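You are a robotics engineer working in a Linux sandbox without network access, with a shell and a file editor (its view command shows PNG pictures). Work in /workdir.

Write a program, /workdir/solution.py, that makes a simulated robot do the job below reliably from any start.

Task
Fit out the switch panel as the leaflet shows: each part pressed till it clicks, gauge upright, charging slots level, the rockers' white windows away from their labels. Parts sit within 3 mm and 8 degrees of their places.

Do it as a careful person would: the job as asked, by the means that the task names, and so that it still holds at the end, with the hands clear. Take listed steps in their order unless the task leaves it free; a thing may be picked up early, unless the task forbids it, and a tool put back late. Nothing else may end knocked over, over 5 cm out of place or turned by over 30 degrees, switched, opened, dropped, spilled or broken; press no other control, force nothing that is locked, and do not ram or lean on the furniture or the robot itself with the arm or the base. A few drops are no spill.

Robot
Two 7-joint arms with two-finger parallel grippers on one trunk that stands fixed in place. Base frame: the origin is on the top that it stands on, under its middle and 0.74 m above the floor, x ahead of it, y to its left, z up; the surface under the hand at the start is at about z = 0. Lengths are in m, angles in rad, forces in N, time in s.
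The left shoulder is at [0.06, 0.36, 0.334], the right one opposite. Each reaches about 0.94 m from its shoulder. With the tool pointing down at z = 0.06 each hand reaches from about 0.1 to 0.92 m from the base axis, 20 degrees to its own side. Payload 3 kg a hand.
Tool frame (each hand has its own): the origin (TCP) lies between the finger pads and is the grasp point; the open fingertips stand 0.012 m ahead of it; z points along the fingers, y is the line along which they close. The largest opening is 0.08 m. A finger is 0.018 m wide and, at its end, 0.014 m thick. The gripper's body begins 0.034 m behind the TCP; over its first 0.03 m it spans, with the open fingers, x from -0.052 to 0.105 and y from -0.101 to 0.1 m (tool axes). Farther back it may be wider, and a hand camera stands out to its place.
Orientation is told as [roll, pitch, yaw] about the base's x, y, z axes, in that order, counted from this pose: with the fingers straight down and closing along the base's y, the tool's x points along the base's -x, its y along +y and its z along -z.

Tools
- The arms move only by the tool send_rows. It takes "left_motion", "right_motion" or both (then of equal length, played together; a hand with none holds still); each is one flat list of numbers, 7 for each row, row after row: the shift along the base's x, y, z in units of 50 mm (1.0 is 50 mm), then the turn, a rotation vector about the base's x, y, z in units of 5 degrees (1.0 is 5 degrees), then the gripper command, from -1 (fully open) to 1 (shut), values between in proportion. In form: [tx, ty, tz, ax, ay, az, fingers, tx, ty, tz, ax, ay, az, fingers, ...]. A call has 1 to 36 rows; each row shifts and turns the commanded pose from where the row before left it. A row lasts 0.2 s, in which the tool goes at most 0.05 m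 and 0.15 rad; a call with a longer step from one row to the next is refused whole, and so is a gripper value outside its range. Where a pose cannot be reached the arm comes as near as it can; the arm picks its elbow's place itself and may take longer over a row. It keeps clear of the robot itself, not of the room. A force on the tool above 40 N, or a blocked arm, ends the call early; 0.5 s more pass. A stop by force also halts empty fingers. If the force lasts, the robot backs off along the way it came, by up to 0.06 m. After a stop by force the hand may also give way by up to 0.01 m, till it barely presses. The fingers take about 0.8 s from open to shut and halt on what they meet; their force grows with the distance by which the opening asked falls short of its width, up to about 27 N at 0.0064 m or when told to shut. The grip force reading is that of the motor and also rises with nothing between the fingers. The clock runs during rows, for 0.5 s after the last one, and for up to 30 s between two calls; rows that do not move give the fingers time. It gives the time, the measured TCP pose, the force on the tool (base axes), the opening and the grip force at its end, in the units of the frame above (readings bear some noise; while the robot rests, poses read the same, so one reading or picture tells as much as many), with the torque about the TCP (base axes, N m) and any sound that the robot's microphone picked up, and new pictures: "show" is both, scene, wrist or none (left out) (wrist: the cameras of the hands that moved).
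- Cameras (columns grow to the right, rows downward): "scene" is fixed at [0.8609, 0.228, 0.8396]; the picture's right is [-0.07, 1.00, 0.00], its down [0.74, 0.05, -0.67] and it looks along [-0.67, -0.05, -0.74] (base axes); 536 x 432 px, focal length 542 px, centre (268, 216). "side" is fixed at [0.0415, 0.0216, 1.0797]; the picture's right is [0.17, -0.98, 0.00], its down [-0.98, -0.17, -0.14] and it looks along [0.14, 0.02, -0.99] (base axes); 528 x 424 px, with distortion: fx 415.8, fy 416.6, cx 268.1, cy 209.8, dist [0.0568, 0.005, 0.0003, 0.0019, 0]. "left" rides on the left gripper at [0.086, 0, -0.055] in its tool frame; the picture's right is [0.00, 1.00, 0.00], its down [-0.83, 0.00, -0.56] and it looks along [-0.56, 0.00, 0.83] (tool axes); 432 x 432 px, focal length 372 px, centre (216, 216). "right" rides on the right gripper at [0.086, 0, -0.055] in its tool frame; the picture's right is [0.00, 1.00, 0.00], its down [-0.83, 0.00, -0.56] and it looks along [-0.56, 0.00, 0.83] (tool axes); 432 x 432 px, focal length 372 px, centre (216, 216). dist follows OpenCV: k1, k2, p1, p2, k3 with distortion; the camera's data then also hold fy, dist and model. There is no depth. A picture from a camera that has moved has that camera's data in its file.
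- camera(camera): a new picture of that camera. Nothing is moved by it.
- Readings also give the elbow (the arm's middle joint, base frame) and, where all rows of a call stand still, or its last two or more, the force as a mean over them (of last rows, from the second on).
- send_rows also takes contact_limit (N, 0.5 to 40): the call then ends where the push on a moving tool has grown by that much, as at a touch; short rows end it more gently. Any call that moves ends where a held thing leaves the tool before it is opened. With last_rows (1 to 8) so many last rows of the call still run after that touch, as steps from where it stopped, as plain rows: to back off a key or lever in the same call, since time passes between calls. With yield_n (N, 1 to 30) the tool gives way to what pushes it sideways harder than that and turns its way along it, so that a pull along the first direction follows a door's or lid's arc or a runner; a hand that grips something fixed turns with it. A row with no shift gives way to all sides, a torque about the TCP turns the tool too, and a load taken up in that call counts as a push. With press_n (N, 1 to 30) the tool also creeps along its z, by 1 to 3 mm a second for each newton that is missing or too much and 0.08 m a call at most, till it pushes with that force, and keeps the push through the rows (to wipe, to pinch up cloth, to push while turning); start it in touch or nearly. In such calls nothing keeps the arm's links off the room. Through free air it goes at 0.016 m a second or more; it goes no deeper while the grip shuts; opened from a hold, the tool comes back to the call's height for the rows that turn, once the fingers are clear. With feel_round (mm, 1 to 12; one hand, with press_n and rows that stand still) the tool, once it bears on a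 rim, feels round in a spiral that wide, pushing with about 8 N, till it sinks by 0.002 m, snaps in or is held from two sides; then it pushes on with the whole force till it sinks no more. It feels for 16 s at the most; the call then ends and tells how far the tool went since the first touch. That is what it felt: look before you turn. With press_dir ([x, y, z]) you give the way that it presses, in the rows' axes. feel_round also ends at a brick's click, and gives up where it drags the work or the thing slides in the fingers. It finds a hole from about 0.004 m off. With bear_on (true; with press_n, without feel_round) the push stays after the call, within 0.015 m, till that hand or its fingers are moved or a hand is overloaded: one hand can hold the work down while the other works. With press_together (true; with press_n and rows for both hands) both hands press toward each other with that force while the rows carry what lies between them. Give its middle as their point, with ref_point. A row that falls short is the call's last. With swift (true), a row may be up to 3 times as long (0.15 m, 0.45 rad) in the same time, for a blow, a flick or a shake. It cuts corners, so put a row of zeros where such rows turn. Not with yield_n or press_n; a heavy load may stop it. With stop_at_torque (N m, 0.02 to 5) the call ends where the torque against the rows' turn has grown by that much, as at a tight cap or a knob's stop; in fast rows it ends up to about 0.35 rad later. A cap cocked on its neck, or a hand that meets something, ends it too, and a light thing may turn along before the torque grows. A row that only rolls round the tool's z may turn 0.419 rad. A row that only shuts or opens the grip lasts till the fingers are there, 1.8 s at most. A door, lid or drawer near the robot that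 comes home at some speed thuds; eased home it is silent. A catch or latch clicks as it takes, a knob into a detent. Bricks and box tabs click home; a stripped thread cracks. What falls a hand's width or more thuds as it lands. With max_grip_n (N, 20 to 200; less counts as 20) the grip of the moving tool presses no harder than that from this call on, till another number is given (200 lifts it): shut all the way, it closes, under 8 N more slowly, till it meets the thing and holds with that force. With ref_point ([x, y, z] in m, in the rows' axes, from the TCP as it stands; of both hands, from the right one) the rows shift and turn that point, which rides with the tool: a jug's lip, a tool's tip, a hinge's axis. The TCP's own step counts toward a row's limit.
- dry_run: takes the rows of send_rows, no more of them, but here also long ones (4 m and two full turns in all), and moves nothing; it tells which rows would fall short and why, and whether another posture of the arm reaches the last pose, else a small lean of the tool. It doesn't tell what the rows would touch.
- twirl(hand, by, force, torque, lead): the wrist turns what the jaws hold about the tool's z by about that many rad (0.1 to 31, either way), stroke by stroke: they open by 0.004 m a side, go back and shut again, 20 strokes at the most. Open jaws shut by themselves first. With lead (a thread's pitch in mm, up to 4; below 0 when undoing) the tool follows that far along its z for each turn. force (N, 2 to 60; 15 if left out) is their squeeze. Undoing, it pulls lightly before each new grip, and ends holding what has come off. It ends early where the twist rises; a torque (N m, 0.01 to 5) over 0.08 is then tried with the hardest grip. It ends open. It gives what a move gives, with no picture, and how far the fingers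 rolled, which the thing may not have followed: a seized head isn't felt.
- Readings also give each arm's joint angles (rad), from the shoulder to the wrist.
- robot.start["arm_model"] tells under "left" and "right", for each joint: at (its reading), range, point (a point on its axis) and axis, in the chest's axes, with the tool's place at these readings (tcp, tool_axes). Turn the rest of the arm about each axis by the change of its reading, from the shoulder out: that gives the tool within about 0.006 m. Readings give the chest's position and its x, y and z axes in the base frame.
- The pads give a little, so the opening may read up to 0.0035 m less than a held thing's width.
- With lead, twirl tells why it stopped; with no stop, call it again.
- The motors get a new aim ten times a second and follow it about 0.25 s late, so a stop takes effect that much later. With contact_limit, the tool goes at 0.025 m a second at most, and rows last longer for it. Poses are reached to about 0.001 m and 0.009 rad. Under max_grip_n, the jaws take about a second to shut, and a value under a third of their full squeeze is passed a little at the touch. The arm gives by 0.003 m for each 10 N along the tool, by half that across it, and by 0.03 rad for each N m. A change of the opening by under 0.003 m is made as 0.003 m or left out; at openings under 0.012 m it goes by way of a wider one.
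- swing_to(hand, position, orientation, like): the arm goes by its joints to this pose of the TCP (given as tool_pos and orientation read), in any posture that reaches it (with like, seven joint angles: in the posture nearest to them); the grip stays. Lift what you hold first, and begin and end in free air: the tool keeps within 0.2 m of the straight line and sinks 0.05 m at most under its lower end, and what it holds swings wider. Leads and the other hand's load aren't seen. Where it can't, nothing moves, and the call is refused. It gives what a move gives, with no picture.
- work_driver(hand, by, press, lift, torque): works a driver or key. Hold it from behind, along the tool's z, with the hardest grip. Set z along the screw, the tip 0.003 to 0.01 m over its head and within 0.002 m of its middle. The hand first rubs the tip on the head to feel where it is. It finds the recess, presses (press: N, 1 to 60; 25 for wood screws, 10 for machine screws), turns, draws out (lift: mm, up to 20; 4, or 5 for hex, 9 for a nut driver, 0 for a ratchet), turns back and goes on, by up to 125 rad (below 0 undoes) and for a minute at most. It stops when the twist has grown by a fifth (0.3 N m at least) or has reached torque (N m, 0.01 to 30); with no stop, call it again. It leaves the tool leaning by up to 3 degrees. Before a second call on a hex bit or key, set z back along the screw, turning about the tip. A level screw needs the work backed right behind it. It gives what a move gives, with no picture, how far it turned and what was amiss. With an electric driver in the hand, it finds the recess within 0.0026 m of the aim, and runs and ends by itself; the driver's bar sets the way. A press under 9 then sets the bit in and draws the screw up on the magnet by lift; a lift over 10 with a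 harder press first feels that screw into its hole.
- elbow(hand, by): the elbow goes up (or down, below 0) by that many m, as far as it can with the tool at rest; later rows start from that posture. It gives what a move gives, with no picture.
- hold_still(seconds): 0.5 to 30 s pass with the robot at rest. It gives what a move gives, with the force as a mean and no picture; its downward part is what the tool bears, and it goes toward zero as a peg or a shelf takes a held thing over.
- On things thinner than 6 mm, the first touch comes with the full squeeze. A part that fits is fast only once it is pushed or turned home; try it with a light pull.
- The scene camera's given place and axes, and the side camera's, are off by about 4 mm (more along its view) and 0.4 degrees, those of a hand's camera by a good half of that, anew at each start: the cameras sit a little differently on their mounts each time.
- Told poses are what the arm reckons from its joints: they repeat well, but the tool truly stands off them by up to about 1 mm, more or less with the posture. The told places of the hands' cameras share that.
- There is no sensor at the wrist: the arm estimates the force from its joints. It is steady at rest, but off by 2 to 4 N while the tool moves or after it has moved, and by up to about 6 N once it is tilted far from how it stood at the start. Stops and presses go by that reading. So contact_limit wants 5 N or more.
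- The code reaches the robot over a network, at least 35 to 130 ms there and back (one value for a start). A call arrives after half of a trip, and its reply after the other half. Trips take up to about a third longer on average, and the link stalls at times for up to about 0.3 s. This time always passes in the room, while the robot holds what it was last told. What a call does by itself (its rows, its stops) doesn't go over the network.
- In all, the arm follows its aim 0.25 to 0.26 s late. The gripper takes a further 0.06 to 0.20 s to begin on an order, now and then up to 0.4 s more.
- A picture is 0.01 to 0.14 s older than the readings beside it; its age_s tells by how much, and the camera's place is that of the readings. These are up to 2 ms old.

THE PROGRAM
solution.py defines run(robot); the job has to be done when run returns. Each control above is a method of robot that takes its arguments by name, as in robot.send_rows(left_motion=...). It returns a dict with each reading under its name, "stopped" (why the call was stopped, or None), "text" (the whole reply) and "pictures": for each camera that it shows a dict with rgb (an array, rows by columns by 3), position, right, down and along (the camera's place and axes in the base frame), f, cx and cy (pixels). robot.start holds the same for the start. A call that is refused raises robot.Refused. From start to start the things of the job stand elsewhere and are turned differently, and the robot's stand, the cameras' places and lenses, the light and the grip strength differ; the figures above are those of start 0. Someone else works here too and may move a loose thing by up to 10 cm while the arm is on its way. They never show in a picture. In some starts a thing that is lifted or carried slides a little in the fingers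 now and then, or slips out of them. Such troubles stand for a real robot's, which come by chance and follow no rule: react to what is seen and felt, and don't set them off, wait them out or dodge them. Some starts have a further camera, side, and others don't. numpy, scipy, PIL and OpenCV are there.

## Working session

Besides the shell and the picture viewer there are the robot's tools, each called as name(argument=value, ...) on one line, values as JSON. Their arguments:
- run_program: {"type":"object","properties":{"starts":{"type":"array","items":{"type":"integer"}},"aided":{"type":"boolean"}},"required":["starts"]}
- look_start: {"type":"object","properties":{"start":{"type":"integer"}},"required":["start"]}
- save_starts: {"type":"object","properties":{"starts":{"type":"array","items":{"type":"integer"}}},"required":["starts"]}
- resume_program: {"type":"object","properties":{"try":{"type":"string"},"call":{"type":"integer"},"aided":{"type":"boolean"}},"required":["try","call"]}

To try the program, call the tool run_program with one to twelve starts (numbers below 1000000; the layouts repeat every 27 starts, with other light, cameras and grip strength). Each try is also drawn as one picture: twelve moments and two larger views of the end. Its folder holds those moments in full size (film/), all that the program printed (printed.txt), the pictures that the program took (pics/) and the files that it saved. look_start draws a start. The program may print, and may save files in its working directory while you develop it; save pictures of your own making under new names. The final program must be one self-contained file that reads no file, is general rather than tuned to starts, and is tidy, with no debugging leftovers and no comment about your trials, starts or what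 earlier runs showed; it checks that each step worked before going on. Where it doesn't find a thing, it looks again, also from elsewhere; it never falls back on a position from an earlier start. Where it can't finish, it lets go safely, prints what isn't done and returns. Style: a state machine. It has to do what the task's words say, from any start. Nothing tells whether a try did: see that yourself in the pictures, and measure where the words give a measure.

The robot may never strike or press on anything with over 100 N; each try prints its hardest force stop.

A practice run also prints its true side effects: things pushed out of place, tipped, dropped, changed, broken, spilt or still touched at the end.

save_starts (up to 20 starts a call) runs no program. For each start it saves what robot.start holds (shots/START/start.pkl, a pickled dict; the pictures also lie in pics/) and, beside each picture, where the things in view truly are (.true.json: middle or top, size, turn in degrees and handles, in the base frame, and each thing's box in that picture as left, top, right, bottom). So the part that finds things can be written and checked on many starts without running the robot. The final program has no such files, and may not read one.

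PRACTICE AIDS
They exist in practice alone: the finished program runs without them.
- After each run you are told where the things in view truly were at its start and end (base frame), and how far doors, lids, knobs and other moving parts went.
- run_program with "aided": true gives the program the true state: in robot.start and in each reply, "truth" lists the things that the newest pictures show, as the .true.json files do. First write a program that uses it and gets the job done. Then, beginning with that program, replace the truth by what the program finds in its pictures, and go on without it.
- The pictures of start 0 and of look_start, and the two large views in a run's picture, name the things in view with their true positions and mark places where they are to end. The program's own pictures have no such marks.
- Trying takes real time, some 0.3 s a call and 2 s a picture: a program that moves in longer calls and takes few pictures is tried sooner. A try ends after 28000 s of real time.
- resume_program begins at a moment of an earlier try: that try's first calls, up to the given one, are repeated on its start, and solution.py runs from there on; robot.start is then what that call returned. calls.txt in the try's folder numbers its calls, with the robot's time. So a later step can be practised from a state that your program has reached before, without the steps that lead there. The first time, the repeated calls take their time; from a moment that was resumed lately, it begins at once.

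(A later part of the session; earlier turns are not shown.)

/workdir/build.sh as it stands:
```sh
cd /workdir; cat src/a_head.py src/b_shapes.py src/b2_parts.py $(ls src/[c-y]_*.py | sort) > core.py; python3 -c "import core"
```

```bash
cd /workdir && sh build.sh && cp core.py solution.py && python -c "import solution" && cat dev_solution.py && cat src/j_plan.py
```

```text
import sys
sys.path.insert(0,'/workdir')
import devrun
def run(robot):
    devrun.run(robot,stop=lambda job,name: job.setbacks>8 or job.link.readings['clock']>3000)
# ==================================================================================== planning

RISE = 0.06  # how far over its goal a hand stops for a look
HAND_OVER_COST = 6
MIDDLE = np.array([0.34, 0, 0])  # both arms work well about this place


@dataclass
class Move:
    """An arm's way to a pose at which it takes or leaves a part, and its opening on the way."""
    arm: Arm
    grasp: Grasp
    way: Way
    opening: float
    cost: float
    short: float = 0  # how far short of its seat the part has to be let go, for lack of room

    @property
    def tool(self):
        return self.way.path[-1]

    @property
    def rise(self):
        return self.way.path[-2][2, 3] - self.tool[2, 3]

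    def resembles(self, arm, tool):
        return arm is self.arm and np.all(np.less(gap(self.tool, tool), (0.02, 25 * DEG)))


@dataclass
class Meeting:
    """A hand-over: the giver's way to hold the part out, and the taker's move."""
    offer: Way
    take: Move
    cost: float


def cheapest(options, work_out, tries=80):
    """The cheapest result of working out options (least cost, ...), tried in the order of their least costs."""
    best = None
    for option in sorted(options, key=lambda option: option[0]):
        if best and (option[0] > best.cost - 0.5 or tries <= 0):
            break
        result = work_out(*option)
        tries -= 1
        if result and (not best or result.cost < best.cost):
            best = result
    return best


def hands_gap(tool, opening, other_tool, other_opening):
    return hand_gap(carry(inverse(other_tool) @ tool, np.vstack(hand_points(round(opening / MM)))), other_opening)


class Planner:
    """Plans for one part, on the bench as it is known now. Snags are the tool poses of failed moves, with their aversions."""

    def __init__(self, bench, arms, part, snags):
        self.bench, self.arms, self.part, self.snags = bench, arms, part, snags
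        self.relief = bench.relief(without=part)
        self.seatings, self.meetings = {}, {}

    def snag_cost(self, tools):
        """What tool poses cost for resembling those at which something went wrong."""
        nearness = [aversion * np.exp(-(((tools - T) * [2, 2, 2, 30]) ** 2).sum((-1, -2))) for T, aversion in self.snags]
        return sum(nearness, np.zeros(tools.shape[:-2]))

    def way_down(self, arm, tool, opening, load, rise):
        """A way that ends by going straight down to the tool pose from so high over it, or None."""
        hover = shift(z=rise) @ tool
        descents = [find_way(arm, [hover, tool], self.relief, stance, from_gate=False) for stance in arm.other.stances(tool[:3, 3])]
        if not any(descents):
            return None
        other_q = min(filter(None, descents), key=lambda descent: descent.cost).other_q
        outward, inward = (unit(v * [1, 1, 0]) for v in (hover[:3, 3] - arm.chain.shoulder, MIDDLE - hover[:3, 3]))
        for out, towards_middle in (0, 0), (0.1, 0), (0, 0.12), (0.1, 0.12), (0.06, 0), (0.15, 0), (0.06, 0.06), (0.06, 0.2), (0.12, -0.1):
            gate = shift(*(out * outward + towards_middle * inward)) @ hover
            gate = shift(z=max(0.03, 0.02 - self.relief.spare(gate, opening, TRANSIT, load)[0])) @ gate
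            if self.relief.spare(along([gate, hover], 0.01)[0], opening, TIGHT, load).min() > 0:
                way = find_way(arm, [gate, hover, tool], self.relief, other_q)
                if way:
                    return way

    def openings(self, tool, width):
        """The openings with which the fingers fit round a width at a tool pose, with their costs; the best first."""
        for room, play, cost in (EASY, 16 * MM, 0), (EASY, 10 * MM, 1), (TIGHT, 16 * MM, 2.5), (TIGHT, 8 * MM, 3.5):
            if self.relief.spare(tool, width + play, room)[0] > 0:
                yield width + play, cost

    def seating(self, arm, grasp, hold, like=None):
        """The move that puts the held part into its seat, or None. It can be asked to be like an earlier move."""
        def work_out(cost, tool, opening, short, rise):
            key = arm, rise, *np.round(tool[:3].ravel() + 1e-6, 3)
            if key not in self.seatings:
                self.seatings[key] = self.way_down(arm, tool, opening, carry(hold, self.part.shape.cloud[::3]), self.part.depth + rise)
            way = self.seatings[key]
            return way and Move(arm, grasp, way, opening, cost + way.cost, short)

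        options = []
        for angle in self.part.turns if grasp.kind == "head" else ():
            tool = self.bench.panel @ self.part.seat @ turn("z", angle * DEG) @ inverse(hold)
            for short in (0, 8 * MM) if not like or like.resembles(arm, tool) else ():
                fits = next(self.openings(shift(z=max(3 * MM, short)) @ tool, grasp.width), None)
                if fits:
                    cost = fits[1] / 2 + self.snag_cost(tool) + short / MM
                    options += [(cost, tool, fits[0], short, 0.035), (cost + 3, tool, fits[0], short, 0.015)]
                    break
        return cheapest(options, work_out)

    def can_seat(self):
        return any(self.seating(arm, grasp, inverse(grasp.tool)) for grasp in self.part.grasps for arm in self.arms)

    def takings(self, giver, hold, width):
        """The head grasps that the giver's hand leaves room for, with their least costs."""
        giving = inverse(hold)
        for grasp in self.part.grasps:
            if grasp.kind == "head":
                room = hands_gap(giving, width, grasp.tool, grasp.width + 14 * MM)
                camera_behind_giver = max(0, -grasp.tool[:3, 0] @ giving[:3, 2])
                if room > 3 * MM:
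                    yield grasp.cost + 3 * camera_behind_giver + 3 * ramp(room, 15 * MM, 3 * MM), grasp

    def offers(self, giver, hold):
        """Poses in which to hold the part out, its head towards the taker and both hands leaning alike."""
        x, y, z = -inverse(hold)[:3, 2]
        for ahead, across, bearing, lean in itertools.product((0, 0.07, -0.06), (0, -0.08, 0.08), (0, -30, 30, -55, 55), (0, -15, 15)):
            T = (shift(*MIDDLE) @ shift(ahead, across) @ turn("z", (bearing - 90 * giver.outward) * DEG) @ turn("y", np.arccos(z) / 2 + lean * DEG)
                 @ turn("z", np.pi - np.arctan2(y, x)))
            yield 8 * (abs(ahead) + abs(across)) + abs(bearing) / 50 + abs(lean) / 20, T

    def meeting(self, giver, grasp, hold):
        """The hand-over after which the other hand can seat the part, or None."""
        taker, load = giver.other, carry(hold, self.part.shape.cloud[::3])
        seatings = functools.lru_cache(None)(lambda head: self.seating(taker, head, inverse(head.tool)))
        takings = list(self.takings(giver, hold, grasp.width))

        def take(T, offer, cost, head):
            path = [T @ head.tool @ shift(z=-back) for back in (0.16, RISE, 0)]
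            opening = min(head.width + 14 * MM, WIDEST)
            if seatings(head) and self.relief.spare(path, opening, EASY).min() > 0.02:
                way = find_way(taker, path, self.relief, offer.postures[-1], hands_meet=True)
                return way and Move(taker, head, way, opening, cost + way.cost + seatings(head).cost + self.snag_cost(path[-1]))

        def meet(cost, T):
            height = max(0.2, 0.03 - self.relief.spare(T @ inverse(hold), grasp.width, TRANSIT, load)[0])
            T = shift(z=height) @ T
            offer = find_way(giver, [T @ inverse(hold) @ shift(z=-back) for back in (0.1, 0, 0)], self.relief, taker.parked)
            move = offer and cheapest(takings, functools.partial(take, T, offer), 8)
            return move and Meeting(offer, move, cost + offer.cost + move.cost)

        if any(seatings(head) for _, head in sorted(takings, key=lambda taking: taking[0])):
            least = min(cost for cost, _ in takings)
            return cheapest([(least + cost, T) for cost, T in self.offers(giver, hold)], meet, 6)

    def retake(self, giver, T, like):
        """The head grasp for the part as it is seen held out at T, nearly by the planned move; or None."""
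        options = [(gap(like.tool, T @ grasp.tool)[1], grasp) for _, grasp in self.takings(giver, giver.hold, giver.grasp.width)]
        for angle, grasp in sorted(options, key=lambda option: option[0]):
            if like.resembles(like.arm, T @ grasp.tool) and self.seating(like.arm, grasp, inverse(grasp.tool)):
                return grasp

    def sequel_cost(self, arm, grasp):
        """What it costs to get the part from this grasp into its seat; None if that cannot be done."""
        hold = inverse(grasp.tool)
        if grasp.kind == "head":
            seating = self.seating(arm, grasp, hold)
            return seating and seating.cost
        key = (arm, *np.round(np.r_[grasp.tool[2], grasp.width] + 1e-6, 3)) if self.part.round and not self.part.marks else (arm, grasp)
        if key not in self.meetings:
            self.meetings[key] = self.meeting(arm, grasp, hold)
        return self.meetings[key] and self.meetings[key].cost

    def reach_for(self, T, grasp, like):
        """The moves, one for each arm that can, which put the open fingers round the part resting at T."""
        tool, cloud = T @ grasp.tool, carry(inverse(grasp.tool), self.part.shape.cloud[::2])
        passing = (cloud - np.arange(0, 0.035, 0.005)[:, None, None] * tool[2, :3]).reshape(-1, 3)
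        fits = []
        for opening, cost in self.openings(tool, grasp.width):
            room = hand_gap(passing, opening)
            fits += [(cost + 5 * ramp(room, 3 * MM, 1.5 * MM), opening)] if room > 1.5 * MM else []
            if room > 3 * MM:
                break
        just_over = carry(T, self.part.shape.corners)[:, 2].max() - tool[2, 3] + 0.024
        for arm in self.arms if fits else ():
            cost, opening = min(fits)
            for rise, extra in ((RISE, 0), (just_over, 3)) if not like or like.resembles(arm, tool) else ():
                way = self.way_down(arm, tool, opening, cloud, rise)
                if way:
                    yield Move(arm, grasp, way, opening, grasp.cost + cost + extra + way.cost)
                    break

    def hopeful(self, tools, like):
        """Which tool poses pass a quick test of the hand against the bench and the robot's fixed parts."""
        chain = self.arms[0].chain
        fixed, hand = np.vstack([POST] + [arm.chain.foot for arm in self.arms]), chain.ball_links == 8
        body = carry(np.float32(tools), np.float32(hand_points(0)[0][::13]))
        keep = np.flatnonzero((body[..., 2] > self.relief.widened(TIGHT[2])[cells(body)]).all(1) & (tools[:, 2, 2] < -0.45))
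        keep = keep[ball_gap(carry(tools[keep], chain.ball_centres[hand]), chain.ball_radii[hand], fixed[:, :3], fixed[:, 3]) > BODY_GAP]
        return [index for index in keep if not like or like.resembles(like.arm, tools[index])]

    def pick(self, T, like=None, tries=16):
        """The move that picks the part at T so that it can be seated, or None."""
        def work_out(least, grasp):
            moves = [(move, self.sequel_cost(move.arm, grasp)) for move in self.reach_for(T, grasp, like)]
            moves = [replace(move, cost=move.cost + least - grasp.cost + sequel) for move, sequel in moves if sequel is not None]
            return min(moves, key=lambda move: move.cost, default=None)

        tools = T @ np.array([grasp.tool for grasp in self.part.grasps])
        rolls = abs(tools[:, 2, 1])
        costs = [grasp.cost + HAND_OVER_COST * (grasp.kind == "body") for grasp in self.part.grasps] + 6 * rolls + self.snag_cost(tools)
        return cheapest([(costs[index], self.part.grasps[index]) for index in self.hopeful(tools, like) if rolls[index] < 0.3], work_out, tries)

    def rough_pick(self, T, like=None):
        """A move that gets hold of the part at T somehow, to shift it on the bench; or None.

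        Tool poses are drawn at random. Where none works, more are drawn round those that came the nearest.
        """
        def work_out(least, index):
            grasp = self.part.rough_grasp(inverse(T) @ tools[index])
            if grasp:
                lacks[index] = max(0, -self.relief.spare(T @ grasp.tool, grasp.width + 8 * MM, TIGHT)[0])
            moves = self.reach_for(T, grasp, like) if lacks[index] == 0 else ()
            return min((replace(move, cost=move.cost + least) for move in moves), key=lambda move: move.cost, default=None)

        middle, top = carry(T, self.part.shape.middle), carry(T, self.part.shape.corners)[:, 2].max()
        random = np.random.default_rng(0)
        draws = np.column_stack([random.uniform(-1, 1, 20000), random.triangular(-1.2, 0, 1.2, (20000, 4))])
        for _ in range(6):
            yaw, pitch, roll, aside, rise = draws.T
            pitch, roll = np.where(pitch < 0, 35, 60) * DEG * pitch, 25 * DEG * roll
            tools = turn("z", np.pi * yaw) @ turn("y", pitch) @ turn("x", roll) @ DOWN
            tools[:, :3, 3] = middle + 10 * MM * aside[:, None] * tools[:, :3, 0]
            tools[:, 2, 3] += 0.7 * (top - middle[2]) + 10 * MM * rise
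            costs = abs(pitch) / (25 * DEG) + abs(roll) / (7 * DEG) + 2 * abs(aside) + abs(rise) + self.snag_cost(tools)
            lacks = np.ones(len(tools))
            hopeful = np.array(self.hopeful(tools, like), int)
            hopeful = np.r_[hopeful[np.argsort(costs[hopeful])][:200], random.permutation(hopeful)[:200]]
            move = cheapest([(costs[index], index) for index in set(hopeful)], work_out, 60)
            if move or not len(hopeful):
                return move
            nearest = hopeful[np.argsort(lacks[hopeful] + random.uniform(0, 5 * MM, len(hopeful)))[:40]]
            draws = draws[random.choice(nearest, 8000)] + random.normal(size=(8000, 5)) * [0.04, 0.15, 0.2, 0.25, 0.25]

    def free_spots(self):
        """Bare places on the bench, those with much room and near the middle first."""
        room, airy = (ndimage.distance_transform_edt(self.relief.widened(1) < height) * CELL for height in (3 * MM, 50 * MM))
        places = cell_points()
        merit = np.minimum(room, 0.055) + 0.4 * np.minimum(airy, 0.12) - 0.12 * np.linalg.norm((places - MIDDLE) * [1.5, 1, 0], axis=2)
        for centre, radius in ROBOT_FEET:
            merit -= 0.5 * np.maximum(radius + 0.1 - np.linalg.norm(places[..., :2] - centre, axis=2), 0)
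        peaks = (merit == widen(merit, 12)) & (room > self.part.shape.radius + 4 * MM) & (places[..., 0] > 0.12)
        return places[peaks][np.argsort(-merit[peaks])[:8]]

    def laying(self, arm, grasp, hold):
        """The move that lays the held part down, if possible where it can be picked for seating; or None."""
        def awkwardness(rest):
            tool = rest @ inverse(hold)
            lowest = carry(tool, np.vstack(hand_points(round(grasp.width / MM) + 8)))[:, 2].min()
            return (lowest < 0.5 * MM, np.arccos(-tool[2, 2]) - 40 * DEG * (rest[2, 2] > 0.99))

        spins = turn("z", np.arange(0, 360, 5 if self.part.round else 90) * DEG)
        rests = np.concatenate([rest @ spins[::1 if self.part.body[1] == self.part.body[-1] else 2] for rest in self.part.rests])
        rest, load = min(rests, key=awkwardness), carry(hold, self.part.shape.cloud[::3])
        moves = []
        for rank, spot in enumerate(self.free_spots()):
            for T in shift(*spot) @ turn("z", np.arange(0, 360, 30) * DEG) @ rest:
                tool = T @ inverse(hold)
                fits = next(self.openings(shift(z=2 * MM) @ tool, grasp.width), None)
                way = fits and self.way_down(arm, tool, fits[0], load, RISE)
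                if way:
                    sequel = self.pick(T, tries=0)
                    cost = rank + fits[1] + way.cost + self.snag_cost(tool) + (sequel.cost if sequel else 100)
                    moves.append(Move(arm, grasp, way, fits[0], cost))
            if any(move.cost < 16 + 2 * rank for move in moves):
                break
        return min(moves, key=lambda move: move.cost, default=None)
```

run_program(starts=[73,76,77,78,79,62])

```text
start 73: the program ran to its end; ended at 968 s after 696 calls; force stops 0; side effects: none; picture: runs/031_start73/film.png
truly, at the start (base frame, m): switch panel middle [0.24, 0.039, 0.026], turned 12.0 degrees; battery gauge middle [0.091, -0.123, 0.02], turned -109.0 degrees; charging outlet middle [0.356, -0.164, 0.021], turned 6.0 degrees; power outlet middle [0.281, -0.112, 0.015], turned 129.0 degrees; dimmer unit middle [0.187, -0.228, 0.016], turned 168.0 degrees; dimmer knob middle [0.224, -0.295, 0.01], turned -101.0 degrees; yellow rocker switch middle [0.264, 0.21, 0.012], turned 112.0 degrees; blue rocker switch middle [0.38, 0.186, 0.012], turned -54.0 degrees; green rocker switch middle [0.106, 0.184, 0.012], turned 166.0 degrees; red rocker switch middle [0.427, -0.071, 0.012], turned -53.0 degrees; leaflet middle [0.572, 0.06, 0.133], turned -89.0 degrees; heat gun middle [0.892, -0.057, 0.193], turned 82.0 degrees; red hose tail middle [0.381, 0.44, 0.031], turned -90.0 degrees; strainer bowl middle [0.3, 0.355, 0.028], turned -90.0 degrees; yellow hose tail middle [0.327, 0.44, 0.031], turned -90.0 degrees; multimeter middle [0.93, 0.19, 0.177], turned 90.0 degrees
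truly, at the end (base frame, m): switch panel middle [0.237, 0.038, 0.026], turned 12.0 degrees; battery gauge middle [0.145, 0.056, 0.043], turned 12.0 degrees; charging outlet middle [0.215, 0.07, 0.042], turned 10.0 degrees; power outlet middle [0.269, 0.081, 0.042], turned -169.0 degrees; dimmer unit middle [0.324, 0.093, 0.051], turned -168.0 degrees; dimmer knob middle [0.324, 0.093, 0.07], turned 131.0 degrees; yellow rocker switch middle [0.16, -0.007, 0.046], turned 12.0 degrees; blue rocker switch middle [0.215, 0.005, 0.046], turned 12.0 degrees; green rocker switch middle [0.27, 0.016, 0.046], turned 12.0 degrees; red rocker switch middle [0.325, 0.027, 0.046], turned 12.0 degrees
gauge: clicked, 0.8 mm and 0.6 degrees from its place
charging outlet: clicked, 1.3 mm and 3.0 degrees from its place
power outlet: clicked, 0.8 mm and 0.3 degrees from its place
dimmer: clicked, 1.1 mm and 0.5 degrees from its place
knob: clicked, 0.4 mm and 0.3 degrees from its place
red rocker: clicked, 1.0 mm and 2.6 degrees from its place
green rocker: clicked, 0.6 mm and 0.8 degrees from its place
blue rocker: clicked, 0.6 mm and 0.8 degrees from its place
yellow rocker: no click, 1.2 mm and 0.8 degrees from its place
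yellow rocker: clicked, 0.4 mm and 1.1 degrees from its place
All parts are fitted and have clicked.

start 76: the program ran to its end; ended at 1475 s after 946 calls; force stops 0; side effects: none; picture: runs/031_start76/film.png
truly, at the start (base frame, m): switch panel middle [0.27, -0.115, 0.026], turned -90.0 degrees; battery gauge middle [0.295, -0.355, 0.02], turned -146.0 degrees; charging outlet middle [0.119, -0.155, 0.021], turned -145.0 degrees; power outlet middle [0.496, -0.444, 0.015], turned 39.0 degrees; dimmer unit middle [0.39, -0.108, 0.016], turned 156.0 degrees; dimmer knob middle [0.461, -0.355, 0.01], turned 122.0 degrees; yellow rocker switch middle [0.362, 0.067, 0.012], turned 9.0 degrees; blue rocker switch middle [0.236, 0.116, 0.012], turned 79.0 degrees; green rocker switch middle [0.128, 0.217, 0.012], turned -67.0 degrees; red rocker switch middle [0.425, -0.195, 0.012], turned 118.0 degrees; leaflet middle [0.593, -0.122, 0.133], turned -90.0 degrees; rack upright middle [0.267, -0.478, 0.058], turned -90.0 degrees; red hose tail middle [0.381, 0.34, 0.031], turned -90.0 degrees; strainer bowl middle [0.3, 0.255, 0.028], turned -90.0 degrees; rack upright middle [0.267, -0.53, 0.058], turned -90.0 degrees; yellow hose tail middle [0.327, 0.34, 0.031], turned -90.0 degrees
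truly, at the end (base frame, m): switch panel middle [0.269, -0.112, 0.026], turned -90.0 degrees; battery gauge middle [0.306, -0.026, 0.043], turned -90.0 degrees; charging outlet middle [0.305, -0.097, 0.042], turned -90.0 degrees; power outlet middle [0.305, -0.152, 0.042], turned -137.0 degrees; dimmer unit middle [0.305, -0.208, 0.051], turned -90.0 degrees; dimmer knob middle [0.305, -0.208, 0.07], turned -50.0 degrees; yellow rocker switch middle [0.242, -0.028, 0.046], turned -90.0 degrees; blue rocker switch middle [0.241, -0.084, 0.046], turned -90.0 degrees; green rocker switch middle [0.241, -0.14, 0.046], turned -90.0 degrees; red rocker switch middle [0.241, -0.196, 0.046], turned -90.0 degrees
gauge: clicked, 0.3 mm and 0.1 degrees from its place
charging outlet: clicked, 0.7 mm and 1.1 degrees from its place
Setback: the power outlet slipped out of the right hand.
power outlet: clicked, 1.2 mm and 0.4 degrees from its place
Setback: the dimmer slipped out of the left hand.
dimmer: clicked, 0.4 mm and 0.1 degrees from its place
knob: clicked, 0.9 mm and 0.4 degrees from its place
red rocker: clicked, 0.3 mm and 0.6 degrees from its place
Setback: the green rocker has to be picked another way.
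green rocker: clicked, 0.7 mm and 0.4 degrees from its place
blue rocker: clicked, 0.6 mm and 1.1 degrees from its place
yellow rocker: no click, 1.1 mm and 0.8 degrees from its place
yellow rocker: clicked, 0.5 mm and 1.0 degrees from its place
All parts are fitted and have clicked.

start 77: the program ran to its end; ended at 664 s after 436 calls; force stops 0; side effects: none; picture: runs/031_start77/film.png
truly, at the start (base frame, m): switch panel middle [0.27, 0.085, 0.026], turned -90.0 degrees; battery gauge middle [0.178, -0.135, 0.02], turned 96.0 degrees; charging outlet middle [0.42, -0.001, 0.021], turned -169.0 degrees; power outlet middle [0.216, -0.21, 0.015], turned -177.0 degrees; dimmer unit middle [0.43, -0.136, 0.016], turned 168.0 degrees; dimmer knob middle [0.457, 0.067, 0.01], turned 76.0 degrees; yellow rocker switch middle [0.398, 0.098, 0.012], turned -83.0 degrees; blue rocker switch middle [0.264, 0.361, 0.012], turned 81.0 degrees; green rocker switch middle [0.414, 0.226, 0.012], turned -24.0 degrees; red rocker switch middle [0.13, -0.017, 0.012], turned 39.0 degrees; heat gun switch middle [0.867, -0.024, 0.219], turned to -24.0 degrees (shut -24.0, open 24.0); leaflet middle [0.591, 0.101, 0.133], turned -90.0 degrees; bench rag middle [0.9, -0.157, 0.162], its own corners [[1.0, -0.188, 0.161], [1.0, -0.187, 0.163], [0.803, -0.186, 0.163], [0.801, -0.186, 0.161]], 66% lying open; red hose tail middle [0.381, 0.54, 0.031], turned -90.0 degrees; strainer bowl middle [0.3, 0.455, 0.028], turned -90.0 degrees; heat gun middle [0.892, 0.043, 0.193], turned 82.0 degrees
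truly, at the end (base frame, m): switch panel middle [0.27, 0.086, 0.026], turned -90.0 degrees; battery gauge middle [0.306, 0.172, 0.043], turned -90.0 degrees; charging outlet middle [0.306, 0.101, 0.042], turned -87.0 degrees; power outlet middle [0.216, -0.21, 0.015], turned -177.0 degrees; dimmer unit middle [0.43, -0.136, 0.016], turned 168.0 degrees; dimmer knob middle [0.457, 0.067, 0.01], turned 76.0 degrees; yellow rocker switch middle [0.398, 0.098, 0.012], turned -83.0 degrees; blue rocker switch middle [0.264, 0.361, 0.012], turned 81.0 degrees; green rocker switch middle [0.414, 0.226, 0.012], turned -24.0 degrees; red rocker switch middle [0.13, -0.017, 0.012], turned 39.0 degrees
truly, parts that move: heat gun switch turns from -24 (shut) to 24 (open) degrees: -24 at the start, -24 to -24 on the way, -24 at the end
gauge: clicked, 0.3 mm and 0.1 degrees from its place
Setback: the charging outlet is not where it was.
Setback: the right fingers found 0 mm, not the charging outlet.
Setback: the charging outlet is not where it was.
charging outlet: clicked, 1.0 mm and 2.7 degrees from its place
Setback: there is no room to pick the power outlet.
Setback: the left arm fell short.
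Setback: the power outlet is not in sight.
Setback: the left arm fell short.
Setback: the power outlet is not in sight.
Setback: the left arm fell short.
Setback: the power outlet is not in sight.
Setback: the left arm fell short.
Setback: the power outlet is not in sight.
Setback: the left arm fell short.
Setback: the power outlet is not in sight.
Setback: the left arm fell short.
Setback: the power outlet is not in sight.
Setback: the left arm fell short.
Setback: the left arm fell short.
Setback: the left arm fell short.
Not done: the power outlet is not fitted; the dimmer is not fitted; the knob is not fitted; the red rocker is not fitted; the green rocker is not fitted; the blue rocker is not fitted; the yellow rocker is not fitted.

start 78: the program ran to its end; ended at 1103 s after 764 calls; force stops 0; side effects: none; picture: runs/031_start78/film.png
truly, at the start (base frame, m): switch panel middle [0.242, -0.034, 0.026], turned -173.0 degrees; battery gauge middle [0.038, -0.149, 0.02], turned -70.0 degrees; charging outlet middle [0.257, -0.167, 0.021], turned -54.0 degrees; power outlet middle [0.205, -0.263, 0.015], turned -88.0 degrees; dimmer unit middle [0.444, -0.141, 0.016], turned 36.0 degrees; dimmer knob middle [0.297, -0.286, 0.01], turned -85.0 degrees; yellow rocker switch middle [0.378, 0.153, 0.012], turned -38.0 degrees; blue rocker switch middle [0.429, 0.073, 0.012], turned 69.0 degrees; green rocker switch middle [0.216, 0.102, 0.012], turned -17.0 degrees; red rocker switch middle [0.35, -0.177, 0.012], turned -126.0 degrees; leaflet middle [0.593, -0.017, 0.133], turned -89.0 degrees; red hose tail middle [0.381, 0.39, 0.031], turned -90.0 degrees; strainer bowl middle [0.3, 0.305, 0.028], turned -90.0 degrees; rack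 back board middle [0.39, -0.545, 0.049], turned -90.0 degrees; yellow hose tail middle [0.327, 0.39, 0.031], turned -90.0 degrees; rack upright middle [0.267, -0.428, 0.058], turned -90.0 degrees
truly, at the end (base frame, m): switch panel middle [0.243, -0.033, 0.026], turned -173.0 degrees; battery gauge middle [0.333, -0.058, 0.043], turned -173.0 degrees; charging outlet middle [0.262, -0.067, 0.042], turned -174.0 degrees; power outlet middle [0.208, -0.074, 0.042], turned 4.0 degrees; dimmer unit middle [0.152, -0.081, 0.051], turned 7.0 degrees; dimmer knob middle [0.152, -0.081, 0.07], turned -107.0 degrees; yellow rocker switch middle [0.323, 0.005, 0.046], turned -173.0 degrees; blue rocker switch middle [0.267, -0.002, 0.046], turned -173.0 degrees; green rocker switch middle [0.212, -0.009, 0.046], turned -173.0 degrees; red rocker switch middle [0.156, -0.016, 0.046], turned -173.0 degrees
gauge: clicked, 0.1 mm and 0.3 degrees from its place
charging outlet: clicked, 1.4 mm and 1.9 degrees from its place
power outlet: clicked, 0.9 mm and 0.3 degrees from its place
dimmer: clicked, 1.4 mm and 0.7 degrees from its place
knob: clicked, 0.2 mm and 0.3 degrees from its place
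red rocker: clicked, 0.7 mm and 1.0 degrees from its place
green rocker: clicked, 0.8 mm and 0.3 degrees from its place
blue rocker: clicked, 0.9 mm and 0.6 degrees from its place
Setback: the yellow rocker slipped out of the right hand.
yellow rocker: clicked, 0.8 mm and 1.7 degrees from its place
All parts are fitted and have clicked.

start 79: the program ran to its end; ended at 982 s after 669 calls; force stops 1, the hardest at 47 N; side effects: none; picture: runs/031_start79/film.png
truly, at the start (base frame, m): switch panel middle [0.227, 0.109, 0.026], turned 172.0 degrees; battery gauge middle [0.287, -0.215, 0.02], turned 79.0 degrees; charging outlet middle [0.455, -0.1, 0.021], turned -41.0 degrees; power outlet middle [0.476, -0.223, 0.015], turned 5.0 degrees; dimmer unit middle [0.3, -0.12, 0.016], turned -77.0 degrees; dimmer knob middle [0.331, -0.021, 0.01], turned -84.0 degrees; yellow rocker switch middle [0.432, 0.141, 0.012], turned -84.0 degrees; blue rocker switch middle [0.289, 0.341, 0.012], turned -89.0 degrees; green rocker switch middle [0.269, 0.275, 0.012], turned -23.0 degrees; red rocker switch middle [0.428, 0.23, 0.012], turned 102.0 degrees; heat gun middle [0.892, -0.007, 0.193], turned 82.0 degrees; leaflet middle [0.594, 0.069, 0.133], turned -90.0 degrees; red hose tail middle [0.381, 0.49, 0.031], turned -90.0 degrees; yellow hose tail middle [0.327, 0.49, 0.031], turned -90.0 degrees; label printer middle [0.93, 0.503, 0.18], turned 90.0 degrees; strainer bowl middle [0.3, 0.405, 0.028], turned -90.0 degrees
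truly, at the end (base frame, m): switch panel middle [0.227, 0.109, 0.026], turned 172.0 degrees; battery gauge middle [0.308, 0.062, 0.043], turned 172.0 degrees; charging outlet middle [0.237, 0.071, 0.042], turned 173.0 degrees; power outlet middle [0.183, 0.079, 0.042], turned 8.0 degrees; dimmer unit middle [0.127, 0.087, 0.051], turned 172.0 degrees; dimmer knob middle [0.127, 0.087, 0.07], turned 85.0 degrees; yellow rocker switch middle [0.314, 0.125, 0.046], turned 172.0 degrees; blue rocker switch middle [0.259, 0.133, 0.046], turned 172.0 degrees; green rocker switch middle [0.203, 0.141, 0.046], turned 172.0 degrees; red rocker switch middle [0.148, 0.148, 0.046], turned 172.0 degrees
truly, parts that move: multimeter dial turns from 0 (shut) to 120 (open) degrees: 0 at the start, 0 to 0 on the way, 0 at the end
gauge: clicked, 0.4 mm and 0.1 degrees from its place
charging outlet: clicked, 1.7 mm and 1.0 degrees from its place
power outlet: clicked, 0.8 mm and 0.3 degrees from its place
dimmer: clicked, 0.6 mm and 1.1 degrees from its place
knob: clicked, 0.3 mm and 0.4 degrees from its place
red rocker: clicked, 0.4 mm and 0.6 degrees from its place
green rocker: clicked, 1.3 mm and 0.9 degrees from its place
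blue rocker: clicked, 0.3 mm and 0.6 degrees from its place
yellow rocker: clicked, 0.4 mm and 0.5 degrees from its place
All parts are fitted and have clicked.

start 62: the program ran to its end; ended at 1321 s after 908 calls; force stops 0; side effects: none; picture: runs/031_start62/film.png
truly, at the start (base frame, m): switch panel middle [0.277, 0.127, 0.026], turned -177.0 degrees; battery gauge middle [0.368, -0.089, 0.02], turned 114.0 degrees; charging outlet middle [0.185, -0.126, 0.021], turned -161.0 degrees; power outlet middle [0.36, -0.167, 0.015], turned 120.0 degrees; dimmer unit middle [0.097, 0.059, 0.016], turned -81.0 degrees; dimmer knob middle [0.38, 0.007, 0.01], turned -71.0 degrees; yellow rocker switch middle [0.265, 0.259, 0.012], turned 173.0 degrees; blue rocker switch middle [0.411, 0.352, 0.012], turned -147.0 degrees; green rocker switch middle [0.372, 0.276, 0.012], turned -96.0 degrees; red rocker switch middle [0.235, 0.378, 0.012], turned 26.0 degrees; leaflet middle [0.573, 0.049, 0.133], turned -87.0 degrees; heat gun plug middle [0.792, 0.13, 0.245], turned 90.0 degrees; strainer bowl middle [0.3, 0.455, 0.028], turned -90.0 degrees; yellow hose tail middle [0.327, 0.54, 0.031], turned -90.0 degrees; red hose tail middle [0.381, 0.54, 0.031], turned -90.0 degrees; strainer screen middle [0.22, 0.455, 0.026], turned -90.0 degrees
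truly, at the end (base frame, m): switch panel middle [0.277, 0.127, 0.026], turned -177.0 degrees; battery gauge middle [0.365, 0.095, 0.043], turned -177.0 degrees; charging outlet middle [0.294, 0.092, 0.042], turned -177.0 degrees; power outlet middle [0.239, 0.089, 0.042], turned 8.0 degrees; dimmer unit middle [0.183, 0.086, 0.051], turned -177.0 degrees; dimmer knob middle [0.183, 0.086, 0.07], turned 116.0 degrees; yellow rocker switch middle [0.36, 0.159, 0.046], turned -177.0 degrees; blue rocker switch middle [0.304, 0.156, 0.046], turned -177.0 degrees; green rocker switch middle [0.248, 0.154, 0.046], turned -177.0 degrees; red rocker switch middle [0.192, 0.151, 0.046], turned -177.0 degrees
gauge: clicked, 0.2 mm and 0.1 degrees from its place
charging outlet: clicked, 1.3 mm and 0.4 degrees from its place
power outlet: clicked, 0.6 mm and 0.1 degrees from its place
Setback: the right fingers found 8 mm, not the dimmer.
Setback: the dimmer is not where it was.
dimmer: clicked, 0.9 mm and 0.8 degrees from its place
knob: clicked, 0.4 mm and 0.4 degrees from its place
Setback: the right fingers found 43 mm, not the red rocker.
Setback: the right fingers found 43 mm, not the red rocker.
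Setback: the right fingers found 43 mm, not the red rocker.
red rocker: clicked, 0.3 mm and 0.6 degrees from its place
green rocker: clicked, 0.8 mm and 0.3 degrees from its place
Setback: the blue rocker has to be picked another way.
Setback: the blue rocker has to be handed over another way.
blue rocker: clicked, 0.3 mm and 1.5 degrees from its place
Setback: the right fingers found 43 mm, not the yellow rocker.
yellow rocker: no click, 1.0 mm and 1.1 degrees from its place
yellow rocker: clicked, 0.8 mm and 0.7 degrees from its place
All parts are fitted and have clicked.
```

View /workdir/runs/031_start77/film.png

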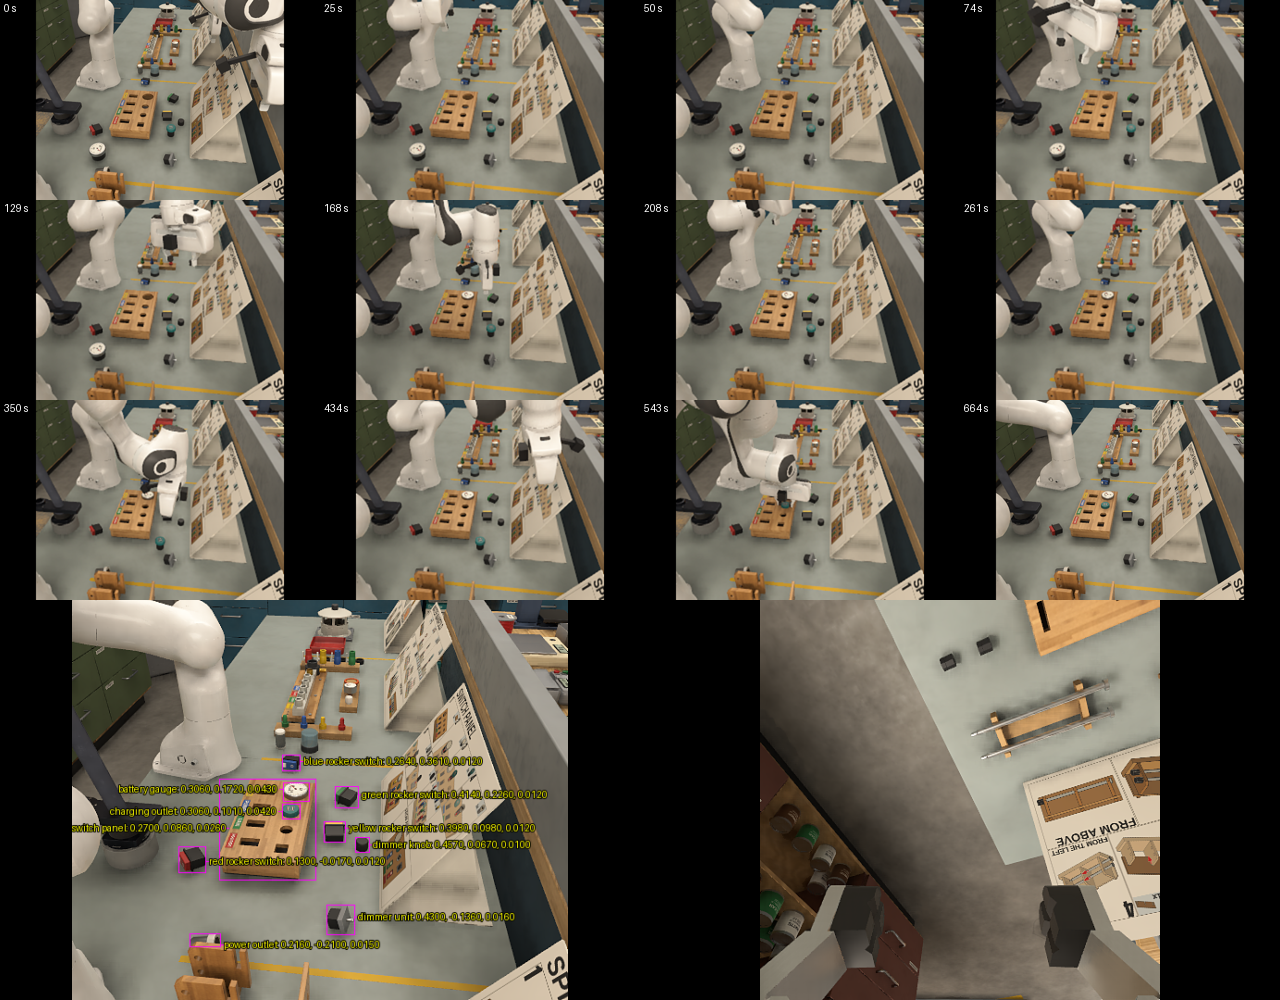

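```bash
cd /workdir && ls runs/031_start77 && wc -l runs/031_start77/calls.txt && ls runs/031_start77/pics | wc -l && sed -n 1,3p runs/031_start77/calls.txt | cut -c1-300 && cat src/e_motion.py
```

```text
calls.txt
film
film.png
pics
printed.txt
solution.py
402 runs/031_start77/calls.txt
226
1 1.7 s send_rows
2 2.7 s send_rows
3 4.5 s swing_to
# ====================================================================================== motion

SIDEWAYS_GIVE = 0.15 * MM  # by how much the arm gives for each newton across the tool


class Link:
    """The robot's controls, with its latest readings and the clicks that it has heard."""

    def __init__(self, robot):
        self.robot, self.readings, self.clicks = robot, dict(robot.start), 0

    def call(self, control, **arguments):
        try:
            reply = getattr(self.robot, control)(**arguments)
        except self.robot.Refused as refusal:
            raise Refusal(f"{control} was refused: {refusal}") from None
        self.readings.update(reply)
        self.clicks += any(sound in str(reply.get("heard")) for sound in ("snap", "click"))
        return reply


class Arm:
    """One arm: its readings, its commanded pose (aim), what it holds, and its elementary moves."""

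    def __init__(self, link, side):
        self.link, self.side, self.camera = link, side, Camera()
        chest = pose(link.readings["chest position"], np.transpose(link.readings["chest axes"]))
        self.chain = Chain(link.readings["arm_model"][side], chest)
        self.aim, self.grip = self.pose, -1.0
        self.part = self.hold = self.grasp = None  # the held part, its pose in the tool frame and how it was taken
        self.way_out = []  # the poses through which it gets back into free air
        self.other = None
        self.outward = np.sign(self.chain.shoulder[1])
        self.parked = np.array([1.2 * self.outward * self.chain.signs[0], -0.45, 0, 2.1, 0, 1.45, -0.8])

    def reading(self, name):
        return np.array(self.link.readings[f"{self.side}_{name}"])

    @property
    def pose(self):
        return pose(self.reading("tool_pos"), Rotation.from_euler("xyz", self.reading("orientation")).as_matrix() @ DOWN[:3, :3])

    @property
    def q(self):
        return self.reading("joint angles")

    @property
    def opening(self):
        return float(self.reading("width"))

    @property
    def load(self):
        """Points of the held part in the tool frame."""
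        return carry(self.hold, self.part.shape.cloud[::3]) if self.part else np.zeros((0, 3))

    def balls(self, hand=True):
        """The arm and its load as rows of centre and radius."""
        load = [(*carry(self.pose @ self.hold, self.part.shape.middle), self.part.shape.radius)] if self.part else []
        return np.vstack([self.chain.body(self.q, hand), *load])

    def call(self, control, **arguments):
        """Use a control that moves; tells why it stopped, if it did. Notices when the held part is gone."""
        stopped = self.link.call(control, **arguments)["stopped"]
        if self.part and self.opening < 0.4 * self.grasp.width:
            part, self.part, self.aim = self.part, None, self.pose
            part.last_place = self.pose[:3, 3]
            raise Missing(f"the {part.name} slipped out of the {self.side} hand")
        return stopped

    def rows(self, goals, pace):
        rows, start = [], self.aim
        for goal in goals:
            move = np.concatenate([goal[:3, 3] - start[:3, 3], Rotation.from_matrix(goal[:3, :3] @ start[:3, :3].T).as_rotvec()])
            count = int(np.ceil(max(np.linalg.norm(move[:3]) / pace, np.linalg.norm(move[3:]) / min(0.14, 8 * pace), 0.5)))
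            rows += [[*(move[:3] / count / 0.05), *(move[3:] / count / (5 * DEG)), self.grip]] * count
            start = goal
        return rows

    def send(self, rows, **options):
        """Play rows; tells why they were stopped, if they were."""
        for first in range(0, len(rows), 36):
            motion = np.ravel(rows[first:first + 36]).tolist()
            stopped = self.call("send_rows", **{self.side + "_motion": motion}, **options)
            if stopped:
                return stopped

    def push(self, *goals, pace=0.025, rest=0, **options):
        """Command straight lines through the goals, whatever the tool meets; tells why it stopped, if it did."""
        stopped = self.send(self.rows(goals, pace) + [[0] * 6 + [self.grip]] * rest, **options)
        self.aim = self.pose if stopped else goals[-1]
        return stopped

    def move(self, *goals, **options):
        """Go through free air along straight lines."""
        stopped = self.push(*goals, **options)
        distance, angle = gap(self.pose, goals[-1])
        if stopped or distance > 4 * MM or angle > 2 * DEG:
            self.aim = self.pose
            raise Bump(f"the {self.side} arm was {stopped}") if stopped else Setback(f"the {self.side} arm fell short")

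    def rehearse(self, *goals):
        """Have the robot check that it can follow straight lines through the goals."""
        text = self.link.call("dry_run", **{self.side + "_motion": np.ravel(self.rows(goals, 0.03)[:36]).tolist()})["text"]
        if "fall short" in text:
            raise Refusal(f"the {self.side} arm cannot follow the planned way")

    def swing(self, q, splits=2):
        """Go to a nearby posture by the joints; if the robot finds no way, in shorter swings or else in straight lines."""
        goal = self.chain.tool(q)
        orientation = Rotation.from_matrix(goal[:3, :3] @ DOWN[:3, :3]).as_euler("xyz")
        try:
            stopped = self.call("swing_to", hand=self.side, position=goal[:3, 3].tolist(), orientation=orientation.tolist(), like=q.tolist())
        except Refusal:
            if not splits:
                return self.move(self.chain.tool((self.q + q) / 2), goal)
            self.swing((self.q + q) / 2, splits - 1)
            return self.swing(q, splits - 1)
        self.aim = goal
        if stopped or gap(self.pose, goal)[0] > 10 * MM:
            self.aim = self.pose
            raise Setback(f"the {self.side} arm did not finish its swing: {stopped or 'it fell short'}")

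    def set_fingers(self, opening):
        self.grip = float(np.clip(1 - 2 * opening / WIDEST, -1, 1))
        self.push(self.aim, rest=1)

    def take(self, part, T, grasp):
        """Shut the fingers on the part at T; where they find another width than its own, open them again."""
        opening = self.opening
        self.set_fingers(0)
        if not -(0.45 * grasp.width if grasp.kind == "rough" else 4 * MM) < self.opening - grasp.width < 1.5 * MM:
            found = self.opening
            self.set_fingers(opening)
            raise Setback(f"the {self.side} fingers found {found / MM:.0f} mm, not the {part.name}")
        hold = inverse(self.pose) @ T
        self.part, self.grasp, self.hold = part, grasp, shift(y=-hold[1, 3]) @ hold

    def let_go(self, room):
        self.part = None
        self.set_fingers(self.opening + room)

    def travel(self, q, relief):
        if np.any(np.greater(gap(self.pose, self.chain.tool(q)), (5 * MM, 2 * DEG))) or abs(self.q - q).max() > 0.3:
            for posture in find_route(self, q, relief):
                self.swing(posture)

    def park(self, relief):
        self.travel(self.parked, relief)

    def stances(self, place):
        """Postures that leave the other hand room at a place. If that is close by, they are upright, with the shoulder's narrow side to it."""
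        x, y, _ = place - self.chain.shoulder
        if np.hypot(x, y) > 0.24:
            return [self.parked]
        bearings = (np.arctan2(y * self.outward, x) - np.array([0, 25, 50]) * DEG + 60 * DEG) % np.pi - 60 * DEG
        return [np.array([bearing * self.outward * self.chain.signs[0], -0.35, 0, 1.1, 0, 1.45, -0.8]) for bearing in bearings]

    def enter(self, way, relief):
        """Go to the way's gate and on to its last pose but one."""
        self.travel(way.postures[0], relief)
        self.rehearse(*way.path, *way.path[-2::-1])
        self.way_out = way.path[-2::-1]
        self.move(*way.path[:-1])

    def leave(self):
        """Go back into free air."""
        stopped = self.way_out and self.push(*self.way_out)
        if stopped:
            raise Setback(f"the {self.side} arm was stopped on its way out: {stopped}")
        self.way_out = []

    def sink(self, goal):
        """Go straight down to the goal for as long as light pushes get on; tells whether the tool came near it."""
        for _ in range(4):
            height = self.pose[2, 3]
            self.push(goal, pace=1.5 * MM, contact_limit=8)
            if self.pose[2, 3] < goal[2, 3] + 3.5 * MM:
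                return True
            if height - self.pose[2, 3] < 2 * MM:
                break
        return False

    def press(self, clicks, most, step=2.2 * MM):
        """Push straight down, harder step by step, until more than so many clicks have been heard; then ease off."""
        at_rest = self.reading("contact_force")
        for _ in range(14):
            force = self.reading("contact_force") - at_rest
            if self.link.clicks > clicks or force[2] > most or self.push(shift(*force[:2] * SIDEWAYS_GIVE, -step) @ self.aim):
                break
        self.push(self.pose)

    def view(self):
        picture = self.link.call("camera", camera=self.side)["pictures"][self.side]
        return View(picture, self.camera, self.opening, np.vstack([self.balls(hand=False), self.other.balls()]))
```

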